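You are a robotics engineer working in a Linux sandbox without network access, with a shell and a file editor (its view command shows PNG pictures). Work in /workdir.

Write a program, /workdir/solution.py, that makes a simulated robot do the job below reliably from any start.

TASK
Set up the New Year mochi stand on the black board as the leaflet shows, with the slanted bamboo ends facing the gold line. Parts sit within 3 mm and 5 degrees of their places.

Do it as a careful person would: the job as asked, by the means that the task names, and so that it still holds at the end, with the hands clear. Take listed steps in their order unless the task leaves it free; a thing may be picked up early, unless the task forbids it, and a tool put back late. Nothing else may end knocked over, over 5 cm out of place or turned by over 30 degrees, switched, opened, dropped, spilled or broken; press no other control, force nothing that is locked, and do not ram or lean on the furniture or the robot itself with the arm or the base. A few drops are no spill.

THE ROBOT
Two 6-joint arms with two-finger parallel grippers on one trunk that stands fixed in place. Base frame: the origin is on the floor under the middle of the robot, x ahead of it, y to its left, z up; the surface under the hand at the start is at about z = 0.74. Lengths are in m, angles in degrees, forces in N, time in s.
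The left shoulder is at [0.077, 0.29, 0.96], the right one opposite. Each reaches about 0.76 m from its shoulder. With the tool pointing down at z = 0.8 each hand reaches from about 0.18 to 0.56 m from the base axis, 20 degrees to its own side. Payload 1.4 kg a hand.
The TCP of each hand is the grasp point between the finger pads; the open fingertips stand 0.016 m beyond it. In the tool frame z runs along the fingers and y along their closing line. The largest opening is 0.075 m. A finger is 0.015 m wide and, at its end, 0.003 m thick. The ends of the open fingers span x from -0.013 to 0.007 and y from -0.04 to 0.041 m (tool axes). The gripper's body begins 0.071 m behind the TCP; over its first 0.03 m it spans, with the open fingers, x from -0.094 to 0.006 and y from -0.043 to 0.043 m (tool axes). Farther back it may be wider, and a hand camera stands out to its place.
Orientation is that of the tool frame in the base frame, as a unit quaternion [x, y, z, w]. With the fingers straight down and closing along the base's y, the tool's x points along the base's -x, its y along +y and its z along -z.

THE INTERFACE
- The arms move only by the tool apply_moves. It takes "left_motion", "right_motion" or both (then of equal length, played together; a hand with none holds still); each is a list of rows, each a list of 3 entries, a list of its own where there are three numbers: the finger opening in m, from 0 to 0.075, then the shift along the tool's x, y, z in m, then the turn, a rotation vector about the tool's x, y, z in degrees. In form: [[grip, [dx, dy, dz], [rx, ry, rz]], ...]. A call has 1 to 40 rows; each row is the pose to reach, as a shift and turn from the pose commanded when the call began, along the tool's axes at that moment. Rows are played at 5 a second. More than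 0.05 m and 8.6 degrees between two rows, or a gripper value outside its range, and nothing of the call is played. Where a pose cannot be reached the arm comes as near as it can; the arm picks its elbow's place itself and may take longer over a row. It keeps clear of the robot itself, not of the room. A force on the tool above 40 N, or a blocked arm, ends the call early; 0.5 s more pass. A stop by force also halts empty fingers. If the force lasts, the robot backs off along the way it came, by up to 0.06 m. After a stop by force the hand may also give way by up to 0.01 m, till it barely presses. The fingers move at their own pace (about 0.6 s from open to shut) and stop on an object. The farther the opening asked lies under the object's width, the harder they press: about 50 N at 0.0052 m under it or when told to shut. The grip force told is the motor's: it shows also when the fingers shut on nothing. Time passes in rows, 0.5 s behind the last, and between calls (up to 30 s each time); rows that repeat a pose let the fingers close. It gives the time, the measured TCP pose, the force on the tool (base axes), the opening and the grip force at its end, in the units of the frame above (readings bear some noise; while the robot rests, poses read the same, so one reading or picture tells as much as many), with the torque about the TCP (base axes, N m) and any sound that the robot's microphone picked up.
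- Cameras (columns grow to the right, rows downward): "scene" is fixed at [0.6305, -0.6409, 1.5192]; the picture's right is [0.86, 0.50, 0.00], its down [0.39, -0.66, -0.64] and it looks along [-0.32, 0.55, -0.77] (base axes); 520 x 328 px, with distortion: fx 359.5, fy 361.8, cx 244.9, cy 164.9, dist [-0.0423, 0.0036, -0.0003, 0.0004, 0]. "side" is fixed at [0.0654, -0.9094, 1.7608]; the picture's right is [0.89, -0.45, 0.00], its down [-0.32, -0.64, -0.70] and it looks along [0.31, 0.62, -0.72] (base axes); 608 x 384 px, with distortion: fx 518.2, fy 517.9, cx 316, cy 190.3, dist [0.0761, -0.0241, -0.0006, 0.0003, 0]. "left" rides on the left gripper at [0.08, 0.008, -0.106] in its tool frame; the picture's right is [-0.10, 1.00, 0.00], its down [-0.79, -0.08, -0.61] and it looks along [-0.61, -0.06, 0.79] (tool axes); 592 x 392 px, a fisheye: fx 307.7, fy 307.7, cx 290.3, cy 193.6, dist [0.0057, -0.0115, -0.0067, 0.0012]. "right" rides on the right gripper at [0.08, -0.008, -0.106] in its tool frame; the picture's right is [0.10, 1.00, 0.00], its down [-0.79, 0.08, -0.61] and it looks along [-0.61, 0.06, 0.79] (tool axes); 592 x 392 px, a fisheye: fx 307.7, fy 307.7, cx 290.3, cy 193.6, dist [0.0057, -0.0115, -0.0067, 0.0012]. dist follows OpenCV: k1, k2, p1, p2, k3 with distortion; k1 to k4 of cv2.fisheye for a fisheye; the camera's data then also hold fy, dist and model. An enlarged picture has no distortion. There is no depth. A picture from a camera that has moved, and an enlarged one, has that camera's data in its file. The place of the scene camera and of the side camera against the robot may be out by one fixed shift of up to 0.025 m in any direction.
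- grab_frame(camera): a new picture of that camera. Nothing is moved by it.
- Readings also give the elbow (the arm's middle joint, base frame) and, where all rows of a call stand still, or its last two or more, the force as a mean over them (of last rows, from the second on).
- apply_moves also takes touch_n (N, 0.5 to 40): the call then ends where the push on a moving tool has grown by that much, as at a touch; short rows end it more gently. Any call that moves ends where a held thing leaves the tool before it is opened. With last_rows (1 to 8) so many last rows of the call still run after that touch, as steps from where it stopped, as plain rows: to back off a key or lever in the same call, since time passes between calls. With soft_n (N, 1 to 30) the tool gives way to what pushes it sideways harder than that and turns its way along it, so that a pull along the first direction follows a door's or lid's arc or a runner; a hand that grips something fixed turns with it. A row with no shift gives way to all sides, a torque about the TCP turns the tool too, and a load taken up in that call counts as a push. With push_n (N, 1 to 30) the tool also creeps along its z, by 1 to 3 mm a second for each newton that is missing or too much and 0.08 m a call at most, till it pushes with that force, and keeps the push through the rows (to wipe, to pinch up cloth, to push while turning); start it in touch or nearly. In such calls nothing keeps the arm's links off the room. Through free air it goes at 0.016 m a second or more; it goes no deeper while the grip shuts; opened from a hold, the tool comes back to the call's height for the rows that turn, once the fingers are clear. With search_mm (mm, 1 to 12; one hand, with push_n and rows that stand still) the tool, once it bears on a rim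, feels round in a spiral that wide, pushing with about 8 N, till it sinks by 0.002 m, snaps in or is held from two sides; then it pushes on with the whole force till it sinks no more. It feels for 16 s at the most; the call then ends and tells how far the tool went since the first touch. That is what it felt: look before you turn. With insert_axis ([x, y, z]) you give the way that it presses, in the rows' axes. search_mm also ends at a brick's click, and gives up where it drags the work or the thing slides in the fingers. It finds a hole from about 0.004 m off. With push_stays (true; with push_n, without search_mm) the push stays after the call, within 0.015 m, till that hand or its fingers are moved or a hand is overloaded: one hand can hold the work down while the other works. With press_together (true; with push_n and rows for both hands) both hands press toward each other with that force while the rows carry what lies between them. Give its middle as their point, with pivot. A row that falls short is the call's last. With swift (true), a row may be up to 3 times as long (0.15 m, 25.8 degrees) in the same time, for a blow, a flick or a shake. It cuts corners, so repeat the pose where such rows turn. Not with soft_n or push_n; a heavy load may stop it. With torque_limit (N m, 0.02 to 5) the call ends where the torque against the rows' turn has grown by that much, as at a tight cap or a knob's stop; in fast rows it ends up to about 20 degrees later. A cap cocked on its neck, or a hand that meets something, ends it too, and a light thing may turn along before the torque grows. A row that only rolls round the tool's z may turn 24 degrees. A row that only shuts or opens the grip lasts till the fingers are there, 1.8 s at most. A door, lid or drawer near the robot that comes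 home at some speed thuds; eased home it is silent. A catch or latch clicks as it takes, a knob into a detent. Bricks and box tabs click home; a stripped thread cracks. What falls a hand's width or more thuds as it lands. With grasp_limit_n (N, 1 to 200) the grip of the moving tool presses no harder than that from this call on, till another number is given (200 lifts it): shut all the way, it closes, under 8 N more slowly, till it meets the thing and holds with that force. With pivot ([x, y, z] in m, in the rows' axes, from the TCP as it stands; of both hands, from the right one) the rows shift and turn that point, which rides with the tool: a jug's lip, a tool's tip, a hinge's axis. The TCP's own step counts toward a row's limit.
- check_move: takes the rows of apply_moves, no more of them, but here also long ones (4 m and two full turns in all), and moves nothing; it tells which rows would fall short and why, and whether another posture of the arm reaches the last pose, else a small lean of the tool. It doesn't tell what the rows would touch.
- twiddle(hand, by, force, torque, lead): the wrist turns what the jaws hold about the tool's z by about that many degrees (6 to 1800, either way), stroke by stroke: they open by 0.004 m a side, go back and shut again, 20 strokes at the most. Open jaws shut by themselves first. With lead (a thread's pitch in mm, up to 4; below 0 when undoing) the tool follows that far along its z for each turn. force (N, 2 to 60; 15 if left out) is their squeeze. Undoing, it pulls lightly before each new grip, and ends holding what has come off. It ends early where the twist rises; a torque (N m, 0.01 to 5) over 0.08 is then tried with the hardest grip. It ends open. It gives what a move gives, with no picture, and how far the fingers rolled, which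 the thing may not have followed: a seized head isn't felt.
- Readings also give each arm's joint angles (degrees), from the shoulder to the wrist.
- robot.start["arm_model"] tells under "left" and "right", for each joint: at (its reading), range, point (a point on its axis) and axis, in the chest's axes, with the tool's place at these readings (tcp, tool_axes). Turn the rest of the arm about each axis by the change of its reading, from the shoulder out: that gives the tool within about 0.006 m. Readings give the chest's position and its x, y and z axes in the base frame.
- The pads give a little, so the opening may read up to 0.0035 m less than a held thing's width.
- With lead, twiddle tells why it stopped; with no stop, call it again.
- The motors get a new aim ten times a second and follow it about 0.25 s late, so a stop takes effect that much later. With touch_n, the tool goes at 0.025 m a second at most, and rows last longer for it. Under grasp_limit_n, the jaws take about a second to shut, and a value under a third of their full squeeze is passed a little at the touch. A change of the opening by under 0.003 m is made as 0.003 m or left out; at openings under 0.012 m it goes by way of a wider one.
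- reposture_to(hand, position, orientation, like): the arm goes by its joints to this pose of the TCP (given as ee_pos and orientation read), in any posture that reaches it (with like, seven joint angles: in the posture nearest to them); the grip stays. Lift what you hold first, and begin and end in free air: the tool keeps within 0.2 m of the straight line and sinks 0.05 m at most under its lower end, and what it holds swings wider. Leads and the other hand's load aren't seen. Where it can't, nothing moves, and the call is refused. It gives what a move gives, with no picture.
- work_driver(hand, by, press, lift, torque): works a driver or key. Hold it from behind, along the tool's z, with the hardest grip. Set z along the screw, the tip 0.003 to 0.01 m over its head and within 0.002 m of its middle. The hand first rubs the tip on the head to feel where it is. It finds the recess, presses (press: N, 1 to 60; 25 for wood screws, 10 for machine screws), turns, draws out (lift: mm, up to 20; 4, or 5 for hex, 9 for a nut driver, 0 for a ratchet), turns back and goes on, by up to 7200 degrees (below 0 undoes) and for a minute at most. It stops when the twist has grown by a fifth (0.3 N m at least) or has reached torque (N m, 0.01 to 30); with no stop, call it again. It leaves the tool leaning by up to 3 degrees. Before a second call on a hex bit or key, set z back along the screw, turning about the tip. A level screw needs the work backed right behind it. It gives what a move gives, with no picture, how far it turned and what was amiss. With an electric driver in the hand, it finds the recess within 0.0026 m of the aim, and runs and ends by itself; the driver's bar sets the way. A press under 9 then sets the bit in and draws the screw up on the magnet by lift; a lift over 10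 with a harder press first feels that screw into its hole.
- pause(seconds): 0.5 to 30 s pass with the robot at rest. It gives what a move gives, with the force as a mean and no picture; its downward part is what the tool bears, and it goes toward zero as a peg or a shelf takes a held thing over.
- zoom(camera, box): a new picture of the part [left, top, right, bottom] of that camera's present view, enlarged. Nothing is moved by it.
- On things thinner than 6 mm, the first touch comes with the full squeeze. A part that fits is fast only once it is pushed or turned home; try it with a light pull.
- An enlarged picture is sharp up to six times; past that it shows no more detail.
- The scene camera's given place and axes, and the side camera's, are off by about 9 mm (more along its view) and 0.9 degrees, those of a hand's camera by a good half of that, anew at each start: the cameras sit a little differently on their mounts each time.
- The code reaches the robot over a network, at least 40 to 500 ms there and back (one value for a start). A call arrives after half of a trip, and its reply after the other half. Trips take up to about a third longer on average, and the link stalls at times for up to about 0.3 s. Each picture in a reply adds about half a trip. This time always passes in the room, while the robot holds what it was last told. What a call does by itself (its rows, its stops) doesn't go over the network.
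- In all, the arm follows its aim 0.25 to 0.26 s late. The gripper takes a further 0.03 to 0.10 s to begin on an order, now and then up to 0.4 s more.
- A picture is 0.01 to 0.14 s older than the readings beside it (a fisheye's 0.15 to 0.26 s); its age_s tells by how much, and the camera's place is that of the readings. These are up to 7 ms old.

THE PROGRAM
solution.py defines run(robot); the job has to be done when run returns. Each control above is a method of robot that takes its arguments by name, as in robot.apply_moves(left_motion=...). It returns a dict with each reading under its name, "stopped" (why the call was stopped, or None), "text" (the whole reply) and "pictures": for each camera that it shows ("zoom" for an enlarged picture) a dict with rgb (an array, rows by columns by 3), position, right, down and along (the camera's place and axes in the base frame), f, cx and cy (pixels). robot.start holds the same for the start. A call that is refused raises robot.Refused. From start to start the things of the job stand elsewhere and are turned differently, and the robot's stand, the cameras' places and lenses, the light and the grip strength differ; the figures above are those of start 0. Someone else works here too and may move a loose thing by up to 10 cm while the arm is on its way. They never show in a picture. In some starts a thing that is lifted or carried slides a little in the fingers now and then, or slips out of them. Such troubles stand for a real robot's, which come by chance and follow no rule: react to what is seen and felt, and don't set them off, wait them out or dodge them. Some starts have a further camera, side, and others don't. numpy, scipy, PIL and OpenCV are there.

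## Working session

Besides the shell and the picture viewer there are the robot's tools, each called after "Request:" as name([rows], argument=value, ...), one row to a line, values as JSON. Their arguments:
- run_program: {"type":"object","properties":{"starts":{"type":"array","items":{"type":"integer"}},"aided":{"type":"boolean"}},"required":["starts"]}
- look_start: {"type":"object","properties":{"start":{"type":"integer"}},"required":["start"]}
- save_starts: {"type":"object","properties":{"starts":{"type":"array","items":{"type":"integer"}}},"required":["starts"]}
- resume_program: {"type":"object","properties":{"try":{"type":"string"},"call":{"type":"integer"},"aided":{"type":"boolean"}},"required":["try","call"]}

Start 0 reads:
time_s: 0.0
left_ee_pos: [0.3133, 0.1277, 0.9628]
left_orientation: [0.003, 1.0, 0.003, 0.01]
left_contact_force: [-0.2, 0.0, 0.2]
left_moment: [0.02, -0.01, -0.02]
left_gripper_width: 0.075
left_grasp_force: 0.2
left_joint angles: [30.6, 14.9, 0.0, 91.4, 72.8, 90.9, 30.3]
left_elbow: [0.1358, 0.255, 1.215]
right_ee_pos: [0.2566, -0.0912, 1.002]
right_orientation: [-0.01, 1.0, -0.001, 0.001]
right_contact_force: [-0.1, 1.2, -0.1]
right_moment: [0.02, -0.01, 0.0]
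right_gripper_width: 0.075
right_grasp_force: 0.1
right_joint angles: [41.1, 10.4, 0.0, 88.2, 81.4, 90.1, 40.1]
right_elbow: [0.111, -0.255, 1.2202]
chest position: [0.0001, -0.0, 0.96]
chest axes: [[1.0, 0.0, 0.0], [0.0, 1.0, 0.0], [0.0, 0.0, 1.0]]
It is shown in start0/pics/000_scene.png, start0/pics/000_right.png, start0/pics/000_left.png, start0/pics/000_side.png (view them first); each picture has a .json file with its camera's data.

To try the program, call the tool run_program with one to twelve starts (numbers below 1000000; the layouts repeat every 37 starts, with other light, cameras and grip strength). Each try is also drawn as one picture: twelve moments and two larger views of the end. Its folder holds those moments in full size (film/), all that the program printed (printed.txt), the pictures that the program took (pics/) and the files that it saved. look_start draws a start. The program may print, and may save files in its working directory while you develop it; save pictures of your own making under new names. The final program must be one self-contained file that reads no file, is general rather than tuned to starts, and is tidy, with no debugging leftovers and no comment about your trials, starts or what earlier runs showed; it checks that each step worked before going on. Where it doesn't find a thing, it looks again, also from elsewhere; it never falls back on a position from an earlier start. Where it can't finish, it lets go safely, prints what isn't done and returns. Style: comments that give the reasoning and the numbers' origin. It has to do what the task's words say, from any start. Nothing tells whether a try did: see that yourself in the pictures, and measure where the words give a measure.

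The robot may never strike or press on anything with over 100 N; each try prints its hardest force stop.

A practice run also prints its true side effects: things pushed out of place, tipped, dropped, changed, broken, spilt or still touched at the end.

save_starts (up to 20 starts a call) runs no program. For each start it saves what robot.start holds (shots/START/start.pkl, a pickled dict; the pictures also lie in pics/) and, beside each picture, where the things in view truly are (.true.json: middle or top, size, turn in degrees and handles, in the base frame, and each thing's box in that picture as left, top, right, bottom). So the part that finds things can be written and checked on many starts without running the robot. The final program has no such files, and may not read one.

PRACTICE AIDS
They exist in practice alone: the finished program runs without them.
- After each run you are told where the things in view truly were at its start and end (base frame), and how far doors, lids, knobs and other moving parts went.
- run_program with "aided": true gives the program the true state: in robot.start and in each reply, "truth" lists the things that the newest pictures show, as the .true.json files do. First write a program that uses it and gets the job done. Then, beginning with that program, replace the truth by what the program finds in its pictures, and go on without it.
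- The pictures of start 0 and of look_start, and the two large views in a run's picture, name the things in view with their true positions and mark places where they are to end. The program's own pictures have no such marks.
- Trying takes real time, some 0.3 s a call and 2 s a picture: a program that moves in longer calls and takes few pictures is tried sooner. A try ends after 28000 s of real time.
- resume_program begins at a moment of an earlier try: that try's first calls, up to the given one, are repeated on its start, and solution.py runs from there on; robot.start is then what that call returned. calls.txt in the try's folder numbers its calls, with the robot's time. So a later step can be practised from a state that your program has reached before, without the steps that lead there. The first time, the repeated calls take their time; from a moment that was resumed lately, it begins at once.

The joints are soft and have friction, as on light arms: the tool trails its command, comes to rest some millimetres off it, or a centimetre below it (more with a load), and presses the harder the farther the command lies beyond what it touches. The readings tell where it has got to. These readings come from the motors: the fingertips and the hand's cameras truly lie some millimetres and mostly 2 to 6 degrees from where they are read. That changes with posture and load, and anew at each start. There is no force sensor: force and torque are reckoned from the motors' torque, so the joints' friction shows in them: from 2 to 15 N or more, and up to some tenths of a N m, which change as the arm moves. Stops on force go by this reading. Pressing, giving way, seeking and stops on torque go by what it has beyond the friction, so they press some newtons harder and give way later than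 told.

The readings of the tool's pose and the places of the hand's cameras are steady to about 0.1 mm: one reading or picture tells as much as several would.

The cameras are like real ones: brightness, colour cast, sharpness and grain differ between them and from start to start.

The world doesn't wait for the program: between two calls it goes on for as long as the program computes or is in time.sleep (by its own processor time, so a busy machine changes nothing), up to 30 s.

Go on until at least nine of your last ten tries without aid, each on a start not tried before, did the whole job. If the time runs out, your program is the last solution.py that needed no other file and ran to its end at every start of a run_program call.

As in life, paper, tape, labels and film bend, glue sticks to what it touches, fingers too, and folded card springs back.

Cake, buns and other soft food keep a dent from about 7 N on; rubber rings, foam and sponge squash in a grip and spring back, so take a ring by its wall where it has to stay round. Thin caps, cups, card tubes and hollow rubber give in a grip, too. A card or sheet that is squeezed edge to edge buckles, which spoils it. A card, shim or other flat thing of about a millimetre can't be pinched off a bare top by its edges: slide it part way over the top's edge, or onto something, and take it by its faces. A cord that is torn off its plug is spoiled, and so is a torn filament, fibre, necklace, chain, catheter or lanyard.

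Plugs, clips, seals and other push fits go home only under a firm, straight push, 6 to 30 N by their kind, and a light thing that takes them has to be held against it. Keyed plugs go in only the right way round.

```bash
cd /workdir; ls -laR . | head -50; for f in start0/pics/*.json; do echo $f; cat $f; echo; done; nproc; free -g; python3 -c "import cv2, scipy, numpy; print(cv2.__version__, scipy.__version__, numpy.__version__)"
```

```text
.:
total 16
drwxr-xr-x  4 agent agent 4096 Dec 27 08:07 .
drwxr-xr-x 22 root  root  4096 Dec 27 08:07 ..
drwxr-xr-x  2 agent agent 4096 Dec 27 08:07 pics
drwxr-xr-x  3 agent agent 4096 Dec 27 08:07 start0

./pics:
total 8
drwxr-xr-x 2 agent agent 4096 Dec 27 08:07 .
drwxr-xr-x 4 agent agent 4096 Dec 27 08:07 ..

./start0:
total 12
drwxr-xr-x 3 agent agent 4096 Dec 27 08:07 .
drwxr-xr-x 4 agent agent 4096 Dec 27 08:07 ..
drwxr-xr-x 2 agent agent 4096 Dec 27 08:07 pics

./start0/pics:
total 1348
drwxr-xr-x 2 agent agent   4096 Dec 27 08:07 .
drwxr-xr-x 3 agent agent   4096 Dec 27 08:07 ..
-rw-r--r-- 1 agent agent    275 Jan  1  1970 000_left.json
-rw-r--r-- 1 agent agent 327004 Jan  1  1970 000_left.png
-rw-r--r-- 1 agent agent    277 Jan  1  1970 000_right.json
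-rw-r--r-- 1 agent agent 373328 Jan  1  1970 000_right.png
-rw-r--r-- 1 agent agent    276 Jan  1  1970 000_scene.json
-rw-r--r-- 1 agent agent 273822 Jan  1  1970 000_scene.png
-rw-r--r-- 1 agent agent    277 Jan  1  1970 000_side.json
-rw-r--r-- 1 agent agent 373626 Jan  1  1970 000_side.png
start0/pics/000_left.json
{"position": [0.2306, 0.1353, 1.0679], "right": [0.1018, 0.9948, 0.007], "down": [0.7732, -0.0835, 0.6286], "along": [0.6259, -0.0585, -0.7777], "f": 307.7, "cx": 290.3, "cy": 193.6, "fy": 307.7, "dist": [0.0057, -0.0115, -0.0067, 0.0012], "model": "fisheye", "age_s": 0.236}
start0/pics/000_right.json
{"position": [0.1765, -0.1012, 1.1091], "right": [-0.1165, 0.9932, -0.0016], "down": [0.7839, 0.0929, 0.6139], "along": [0.6099, 0.0703, -0.7894], "f": 307.7, "cx": 290.3, "cy": 193.6, "fy": 307.7, "dist": [0.0057, -0.0115, -0.0067, 0.0012], "model": "fisheye", "age_s": 0.186}
start0/pics/000_scene.json
{"position": [0.6305, -0.6409, 1.5192], "right": [0.8637, 0.504, 0.0], "down": [0.3866, -0.6624, -0.6417], "along": [-0.3234, 0.5542, -0.7669], "f": 359.5, "cx": 244.9, "cy": 164.9, "fy": 361.8, "dist": [-0.0423, 0.0036, -0.0003, 0.0004, 0], "model": "radial", "age_s": 0.018}
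start0/pics/000_side.json
{"position": [0.0654, -0.9094, 1.7608], "right": [0.8949, -0.4462, 0.0], "down": [-0.3201, -0.642, -0.6967], "along": [0.3109, 0.6235, -0.7174], "f": 518.2, "cx": 316.0, "cy": 190.3, "fy": 517.9, "dist": [0.0761, -0.0241, -0.0006, 0.0003, 0], "model": "radial", "age_s": 0.043}
2
               total        used        free      shared  buff/cache   available
Mem:               3           0           3           0           0           3
Swap:              0           0           0
4.12.0 1.16.1 2.3.5
```

View /workdir/start0/pics/000_scene.png

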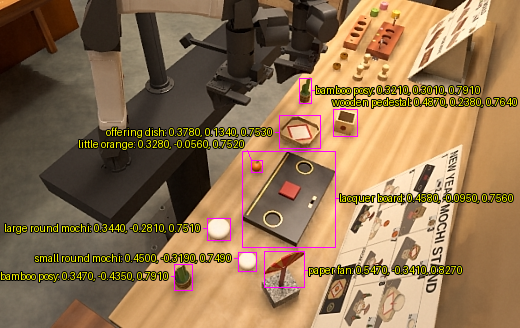

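View /workdir/start0/pics/000_side.png

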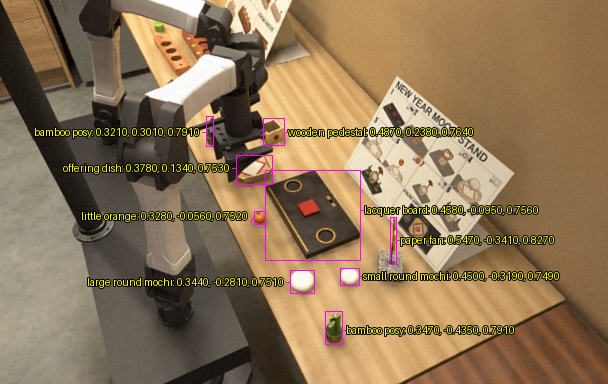

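View /workdir/start0/pics/000_left.png

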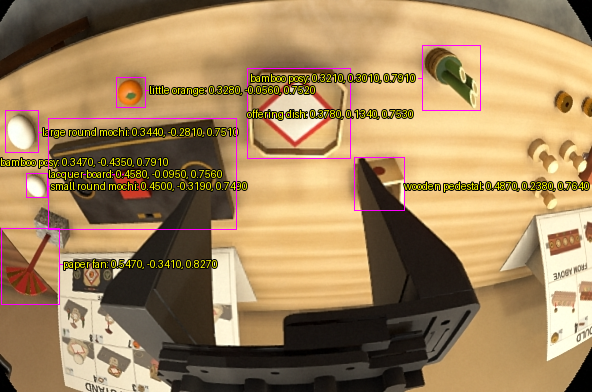

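View /workdir/start0/pics/000_right.png

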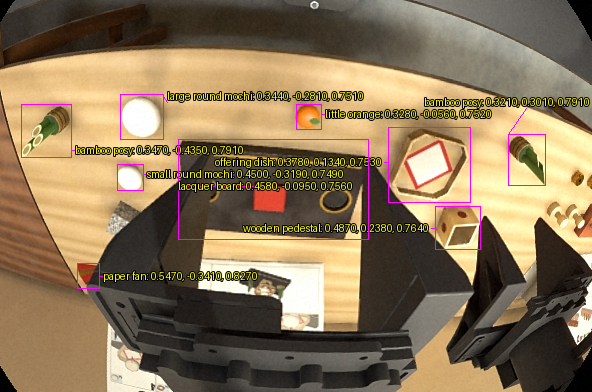

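```bash
cd /workdir; cat > solution.py <<'EOF'
def run(robot):
    print(robot.start.keys())
    print({k:v for k,v in robot.start.items() if k!='pictures'})
    r=robot.zoom(camera="side", box=[340,70,520,250])
    print(r['text'])
    robot.zoom(camera="side", box=[360,80,460,180])
    robot.zoom(camera="side", box=[410,130,510,230])
    robot.zoom(camera="side", box=[345,130,445,230])
    robot.zoom(camera="side", box=[260,160,370,270])
    robot.zoom(camera="side", box=[280,210,420,350])
    robot.zoom(camera="scene", box=[310,140,490,328])
    robot.zoom(camera="scene", box=[270,70,370,170])
    robot.zoom(camera="scene", box=[235,145,345,255])
    robot.zoom(camera="scene", box=[235,235,325,325])
    robot.zoom(camera="scene", box=[160,210,260,310])
EOF
```

```text
(no output)
```

Request:
run_program(starts=[0], aided=true)

```text
start 0: the program ran to its end; ended at 1 s after 11 calls; force stops 0; side effects: none; picture: runs/001_start0/film.png
truly, at the start (base frame, m): wooden pedestal middle [0.487, 0.238, 0.764], turned 9.0 degrees; offering dish middle [0.378, 0.134, 0.753], turned -95.0 degrees; large round mochi middle [0.344, -0.281, 0.751], turned -64.0 degrees; small round mochi middle [0.45, -0.319, 0.749], turned 103.0 degrees; little orange middle [0.328, -0.056, 0.752], turned 90.0 degrees; paper fan middle [0.547, -0.341, 0.827], turned -122.0 degrees; bamboo posy middle [0.321, 0.301, 0.791], turned -132.0 degrees; bamboo posy middle [0.347, -0.435, 0.791], turned -126.0 degrees; lacquer board middle [0.458, -0.095, 0.756], turned -90.0 degrees
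truly, at the end (base frame, m): wooden pedestal middle [0.487, 0.238, 0.764], turned 9.0 degrees; offering dish middle [0.378, 0.134, 0.753], turned -95.0 degrees; large round mochi middle [0.344, -0.281, 0.751], turned -64.0 degrees; small round mochi middle [0.45, -0.319, 0.749], turned 103.0 degrees; little orange middle [0.328, -0.056, 0.752], turned 90.0 degrees; paper fan middle [0.547, -0.341, 0.827], turned -122.0 degrees; bamboo posy middle [0.321, 0.301, 0.791], turned -132.0 degrees; bamboo posy middle [0.347, -0.435, 0.791], turned -126.0 degrees; lacquer board middle [0.458, -0.095, 0.756], turned -90.0 degrees
d mochi', 'centre': [0.344, -0.281, 0.751], 'size': [0.058, 0.055, 0.023], 'yaw': -64.0, 'tilt': 0, 'foot_top_z': [0.74, 0.763]}, {'name': 'small round mochi', 'centre': [0.45, -0.319, 0.749], 'size': [0.044, 0.042, 0.019], 'yaw': 103.0, 'tilt': 0, 'foot_top_z': [0.74, 0.759]}, {'name': 'little orange', 'centre': [0.328, -0.056, 0.752], 'size': [0.031, 0.029, 0.024], 'yaw': 90.0, 'tilt': 0, 'foot_top_z': [0.74, 0.765]}, {'name': 'paper fan', 'centre': [0.547, -0.341, 0.827], 'size': [0.094, 0.004, 0.16], 'yaw': -122.0, 'tilt': 1, 'foot_top_z': [0.747, 0.907]}, {'name': 'bamboo posy', 'centre': [0.321, 0.301, 0.791], 'size': [0.036, 0.036, 0.101], 'yaw': -132.0, 'tilt': 0, 'foot_top_z': [0.74, 0.841]}, {'name': 'bamboo posy', 'centre': [0.347, -0.435, 0.791], 'size': [0.036, 0.036, 0.101], 'yaw': -126.0, 'tilt': 0, 'foot_top_z': [0.74, 0.841]}, {'name': 'lacquer board', 'centre': [0.458, -0.095, 0.756], 'size': [0.26, 0.152, 0.032], 'yaw': -90.0, 'tilt': 0, 'foot_top_z': [0.74, 0.772]}], 'arm_model': {'left': {'at': [30.57, 14.89, 0.0, 91.41, 72.81, 90.85, 30.28], 'range': [[-148.0, 173.0], [-88.0, 118.0], [0.0, 0.0], [2.0, 175.0], [-88.0, 88.0], [2.0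, 178.0], [-118.0, 118.0]], 'point': [[0.06, 0.3, -0.0409], [0.0772, 0.2898, 0.0], [0.0772, 0.2898, 0.0], [0.1356, 0.2553, 0.2551], [0.3526, 0.1271, 0.244], [0.3876, 0.1065, 0.1706], [0.3543, 0.1268, 0.1347]], 'axis': [[0.0, 0.0, -1.0], [0.5086, 0.861, 0.0], [0.0, 0.0, 0.0], [0.5086, 0.861, 0.0], [0.5086, 0.861, 0.0], [0.8609, -0.5085, 0.0154], [-0.0208, -0.0049, 0.9998]], 'slides': [False, False, False, False, False, False, False], 'tcp': [0.3131, 0.1276, 0.0028], 'tool_axes': [[-0.9998, 0.0049, -0.0208], [0.0048, 1.0, 0.005], [0.0208, 0.0049, -0.9998]]}, 'right': {'at': [41.15, 10.41, 0.0, 88.21, 81.35, 90.11, 40.08], 'range': [[-148.0, 173.0], [-88.0, 118.0], [0.0, 0.0], [2.0, 175.0], [-88.0, 88.0], [2.0, 178.0], [-118.0, 118.0]], 'point': [[0.06, -0.3, -0.0409], [0.075, -0.2868, 0.0], [0.075, -0.2868, 0.0], [0.111, -0.2554, 0.2597], [0.3001, -0.0901, 0.2823], [0.3299, -0.0641, 0.2083], [0.3002, -0.0902, 0.173]], 'axis': [[0.0, 0.0, 1.0], [-0.658, 0.753, 0.0], [0.0, 0.0, 0.0], [-0.658, 0.753, 0.0], [-0.658, 0.753, 0.0], [-0.753, -0.658, -0.0005], [0.0016, -0.0011, -1.0]], 'slides': [False, False, False, False, False, False, False], 'tcp': [0.2565, -0.0911, 0.0419], 'tool_axes': [[-0.9998, -0.0187, -0.0016], [-0.0187, 0.9998, -0.0011], [0.0016, -0.0011, -1.0]]}}}
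2.14 times; it has an f, cx and cy of its own
```

Request:
save_starts(starts=[0,1,2,3,4,5,6,7,8,9,10,11,12,13,14,15,16,17,18,19])

```text
shots/0: start.pkl, pics/000_scene.true.json, pics/000_right.true.json, pics/000_left.true.json, pics/000_side.true.json
shots/1: start.pkl, pics/000_scene.true.json, pics/000_right.true.json, pics/000_left.true.json, pics/000_side.true.json
shots/2: start.pkl, pics/000_scene.true.json, pics/000_right.true.json, pics/000_left.true.json, pics/000_side.true.json
shots/3: start.pkl, pics/000_scene.true.json, pics/000_right.true.json, pics/000_left.true.json, pics/000_side.true.json
shots/4: start.pkl, pics/000_scene.true.json, pics/000_right.true.json, pics/000_left.true.json, pics/000_side.true.json
shots/5: start.pkl, pics/000_scene.true.json, pics/000_right.true.json, pics/000_left.true.json, pics/000_side.true.json
shots/6: start.pkl, pics/000_scene.true.json, pics/000_right.true.json, pics/000_left.true.json, pics/000_side.true.json
shots/7: start.pkl, pics/000_scene.true.json, pics/000_right.true.json, pics/000_left.true.json, pics/000_side.true.json
shots/8: start.pkl, pics/000_scene.true.json, pics/000_right.true.json, pics/000_left.true.json, pics/000_side.true.json
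shots/9: start.pkl, pics/000_scene.true.json, pics/000_right.true.json, pics/000_left.true.json, pics/000_side.true.json
shots/10: start.pkl, pics/000_scene.true.json, pics/000_right.true.json, pics/000_left.true.json, pics/000_side.true.json
shots/11: start.pkl, pics/000_scene.true.json, pics/000_right.true.json, pics/000_left.true.json, pics/000_side.true.json
shots/12: start.pkl, pics/000_scene.true.json, pics/000_right.true.json, pics/000_left.true.json, pics/000_side.true.json
shots/13: start.pkl, pics/000_scene.true.json, pics/000_right.true.json, pics/000_left.true.json, pics/000_side.true.json
shots/14: start.pkl, pics/000_scene.true.json, pics/000_right.true.json, pics/000_left.true.json, pics/000_side.true.json
shots/15: start.pkl, pics/000_scene.true.json, pics/000_right.true.json, pics/000_left.true.json, pics/000_side.true.json
shots/16: start.pkl, pics/000_scene.true.json, pics/000_right.true.json, pics/000_left.true.json, pics/000_side.true.json
shots/17: start.pkl, pics/000_scene.true.json, pics/000_right.true.json, pics/000_left.true.json, pics/000_side.true.json
shots/18: start.pkl, pics/000_scene.true.json, pics/000_right.true.json, pics/000_left.true.json, pics/000_side.true.json
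shots/19: start.pkl, pics/000_scene.true.json, pics/000_right.true.json, pics/000_left.true.json, pics/000_side.true.json
```

```bash
cd /workdir; ls -R runs/001_start0 | head -60; cat runs/001_start0/calls.txt; cat shots/0/pics/000_scene.true.json; head -c 3000 runs/001_start0/printed.txt
```

```text
runs/001_start0:
calls.txt
film
film.png
pics
printed.txt
solution.py

runs/001_start0/film:
00_0s.png
01_0s.png
02_0s.png
03_0s.png
04_0s.png
05_0s.png
06_1s.png
07_1s.png
08_1s.png
09_1s.png
10_1s.png
11_1s.png

runs/001_start0/pics:
000_left.json
000_left.png
000_right.json
000_right.png
000_scene.json
000_scene.png
000_side.json
000_side.png
001_zoom.json
001_zoom.png
002_zoom.json
002_zoom.png
003_zoom.json
003_zoom.png
004_zoom.json
004_zoom.png
005_zoom.json
005_zoom.png
006_zoom.json
006_zoom.png
007_zoom.json
007_zoom.png
008_zoom.json
008_zoom.png
009_zoom.json
009_zoom.png
010_zoom.json
010_zoom.png
011_zoom.json
011_zoom.png
1 0.1 s zoom
2 0.2 s zoom
3 0.3 s zoom
4 0.4 s zoom
5 0.5 s zoom
6 0.6 s zoom
7 0.8 s zoom
8 0.9 s zoom
9 1.0 s zoom
10 1.1 s zoom
11 1.2 s zoom
{"time_s": 0.0, "things": [{"name": "wooden pedestal", "centre": [0.487, 0.238, 0.764], "size": [0.056, 0.056, 0.048], "yaw": 9.0, "tilt": 0, "foot_top_z": [0.74, 0.788], "box": [333, 109, 357, 136]}, {"name": "offering dish", "centre": [0.378, 0.134, 0.753], "size": [0.104, 0.104, 0.026], "yaw": -95.0, "tilt": 0, "foot_top_z": [0.74, 0.766], "box": [279, 115, 320, 148]}, {"name": "large round mochi", "centre": [0.344, -0.281, 0.751], "size": [0.058, 0.055, 0.023], "yaw": -64.0, "tilt": 0, "foot_top_z": [0.74, 0.763], "box": [207, 218, 230, 240]}, {"name": "small round mochi", "centre": [0.45, -0.319, 0.749], "size": [0.044, 0.042, 0.019], "yaw": 103.0, "tilt": 0, "foot_top_z": [0.74, 0.759], "box":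 [238, 252, 256, 271]}, {"name": "little orange", "centre": [0.328, -0.056, 0.752], "size": [0.031, 0.029, 0.024], "yaw": 90.0, "tilt": 0, "foot_top_z": [0.74, 0.765], "box": [251, 160, 262, 172]}, {"name": "paper fan", "centre": [0.547, -0.341, 0.827], "size": [0.094, 0.004, 0.16], "yaw": -122.0, "tilt": 1, "foot_top_z": [0.747, 0.907], "box": [264, 251, 304, 287]}, {"name": "bamboo posy", "centre": [0.321, 0.301, 0.791], "size": [0.036, 0.036, 0.101], "yaw": -132.0, "tilt": 0, "foot_top_z": [0.74, 0.841], "box": [299, 78, 311, 103]}, {"name": "bamboo posy", "centre": [0.347, -0.435, 0.791], "size": [0.036, 0.036, 0.101], "yaw": -126.0, "tilt": 0, "foot_top_z": [0.74, 0.841], "box": [174, 264, 192, 290]}, {"name": "lacquer board", "centre": [0.458, -0.095, 0.756], "size": [0.26, 0.152, 0.032], "yaw": -90.0, "tilt": 0, "foot_top_z": [0.74, 0.772], "box": [242, 151, 335, 247]}]}dict_keys(['stopped', 'text', 'time_s', 'left_ee_pos', 'left_orientation', 'left_contact_force', 'left_moment', 'left_gripper_width', 'left_grasp_force', 'left_joint angles', 'left_elbow', 'right_ee_pos', 'right_orientation', 'right_contact_force', 'right_moment', 'right_gripper_width', 'right_grasp_force', 'right_joint angles', 'right_elbow', 'chest position', 'chest axes', 'truth', 'pictures', 'arm_model'])
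{'stopped': None, 'text': 'time_s: 0.0\nleft_ee_pos: [0.3133, 0.1277, 0.9628]\nleft_orientation: [0.003, 1.0, 0.003, 0.01]\nleft_contact_force: [-0.2, 0.0, 0.2]\nleft_moment: [0.02, -0.01, -0.02]\nleft_gripper_width: 0.075\nleft_grasp_force: 0.2\nleft_joint angles: [30.6, 14.9, 0.0, 91.4, 72.8, 90.9, 30.3]\nleft_elbow: [0.1358, 0.255, 1.215]\nright_ee_pos: [0.2566, -0.0912, 1.002]\nright_orientation: [-0.01, 1.0, -0.001, 0.001]\nright_contact_force: [-0.1, 1.2, -0.1]\nright_moment: [0.02, -0.01, 0.0]\nright_gripper_width: 0.075\nright_grasp_force: 0.1\nright_joint angles: [41.1, 10.4, 0.0, 88.2, 81.4, 90.1, 40.1]\nright_elbow: [0.111, -0.255, 1.2202]\nchest position: [0.0001, -0.0, 0.96]\nchest axes: [[1.0, 0.0, 0.0], [0.0, 1.0, 0.0], [0.0, 0.0, 1.0]]', 'time_s': 0.0, 'left_ee_pos': [0.3133, 0.1277, 0.9628], 'left_orientation': [0.003, 1.0, 0.003, 0.01], 'left_contact_force': [-0.2, 0.0, 0.2], 'left_moment': [0.02, -0.01, -0.02], 'left_gripper_width': 0.075, 'left_grasp_force': 0.2, 'left_joint angles': [30.6, 14.9, 0.0, 91.4, 72.8, 90.9, 30.3], 'left_elbow': [0.1358, 0.255, 1.215], 'right_ee_pos': [0.2566, -0.0912, 1.002], 'right_orientation': [-0.01, 1.0, -0.001, 0.001], 'right_contact_force': [-0.1, 1.2, -0.1], 'right_moment': [0.02, -0.01, 0.0], 'right_gripper_width': 0.075, 'right_grasp_force': 0.1, 'right_joint angles': [41.1, 10.4, 0.0, 88.2, 81.4, 90.1, 40.1], 'right_elbow': [0.111, -0.255, 1.2202], 'chest position': [0.0001, -0.0, 0.96], 'chest axes': [[1.0, 0.0, 0.0], [0.0, 1.0, 0.0], [0.0, 0.0, 1.0]], 'truth': [{'name': 'wooden pedestal', 'centre': [0.487, 0.238, 0.764], 'size': [0.056, 0.056, 0.048], 'yaw': 9.0, 'tilt': 0, 'foot_top_z': [0.74, 0.788]}, {'name': 'offering dish', 'centre': [0.378, 0.134, 0.753], 'size': [0.104, 0.104, 0.026], 'yaw': -95.0, 'tilt':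 0, 'foot_top_z': [0.74, 0.766]}, {'name': 'large round mochi', 'centre': [0.344, -0.281, 0.751], 'size': [0.058, 0.055, 0.023], 'yaw': -64.0, 'tilt': 0, 'foot_top_z': [0.74, 0.763]}, {'name': 'small round mochi', 'centre': [0.45, -0.319, 0.749], 'size': [0.044, 0.042, 0.019], 'yaw': 103.0, 'tilt': 0, 'foot_top_z': [0.74, 0.759]}, {'name': 'little orange', 'centre': [0.328, -0.056, 0.752], 'size': [0.031, 0.029, 0.024], 'yaw': 90.0, 'tilt': 0, 'foot_top_z': [0.74, 0.765]}, {'name': 'paper fan', 'centre': [0.547, -0.341, 0.827], 'size': [0.094, 0.004, 0.16], 'yaw': -122.0, 'tilt': 1, 'foot_top_z': [0.747, 0.907]}, {'name': 'bamboo posy', 'centre': [0.321, 0.301, 0.791], 'size': [0.036, 0.036, 0.101], 'yaw': -132.0, 'tilt': 0, 'foot_top_z': [0.74, 0.841]}, {'name': 'bamboo p
```

View /workdir/runs/001_start0/pics/001_zoom.png

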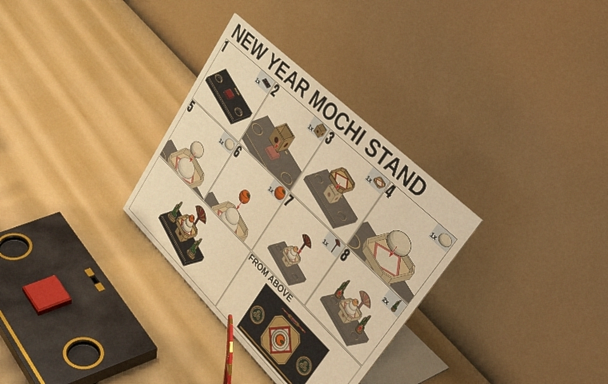

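View /workdir/runs/001_start0/pics/002_zoom.png

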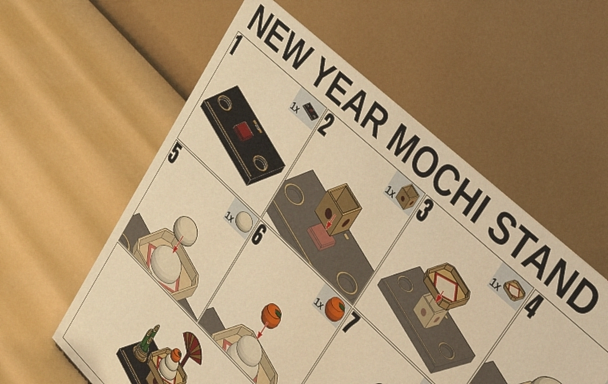

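View /workdir/runs/001_start0/pics/003_zoom.png

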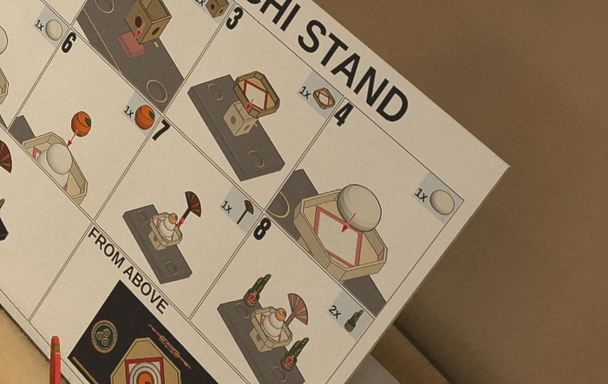

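View /workdir/runs/001_start0/pics/007_zoom.png

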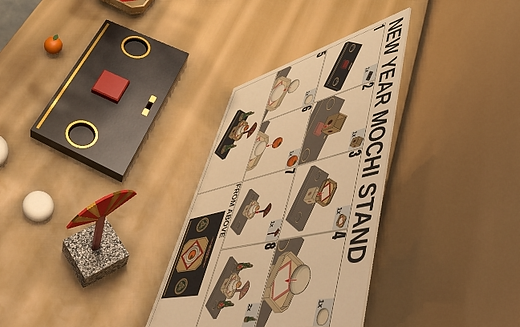

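```bash
cd /workdir; mkdir -p tmp; cat > mont.py <<'EOF'
import sys, cv2, numpy as np
def mont(files, out, cols=2, scale=1.0):
    ims=[cv2.imread(f) if isinstance(f,str) else f for f in files]
    h=max(i.shape[0] for i in ims); w=max(i.shape[1] for i in ims)
    rows=(len(ims)+cols-1)//cols
    M=np.zeros((rows*h,cols*w,3),np.uint8)
    for k,i in enumerate(ims):
        r,c=divmod(k,cols); M[r*h:r*h+i.shape[0],c*w:c*w+i.shape[1]]=i
    if scale!=1: M=cv2.resize(M,None,fx=scale,fy=scale,interpolation=cv2.INTER_CUBIC if scale>1 else cv2.INTER_AREA)
    cv2.imwrite(out,M)
if __name__=='__main__':
    mont(sys.argv[4:],sys.argv[1],int(sys.argv[2]),float(sys.argv[3]))
EOF
python3 mont.py tmp/a.png 3 1 runs/001_start0/pics/{005,006,008,009,010,011}_zoom.png; cat runs/001_start0/pics/005_zoom.json; cat runs/001_start0/pics/008_zoom.json
```

```text
{"position": [0.0654, -0.9094, 1.7608], "right": [0.8949, -0.4462, 0.0], "down": [-0.3201, -0.642, -0.6967], "along": [0.3109, 0.6235, -0.7174], "f": 1810.2, "cx": 307.5, "cy": 105.8, "age_s": 0.029}{"position": [0.6305, -0.6409, 1.5192], "right": [0.8637, 0.504, 0.0], "down": [0.3866, -0.6624, -0.6417], "along": [-0.3234, 0.5542, -0.7669], "f": 1175.6, "cx": 12.7, "cy": 310.6, "age_s": 0.021}
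```

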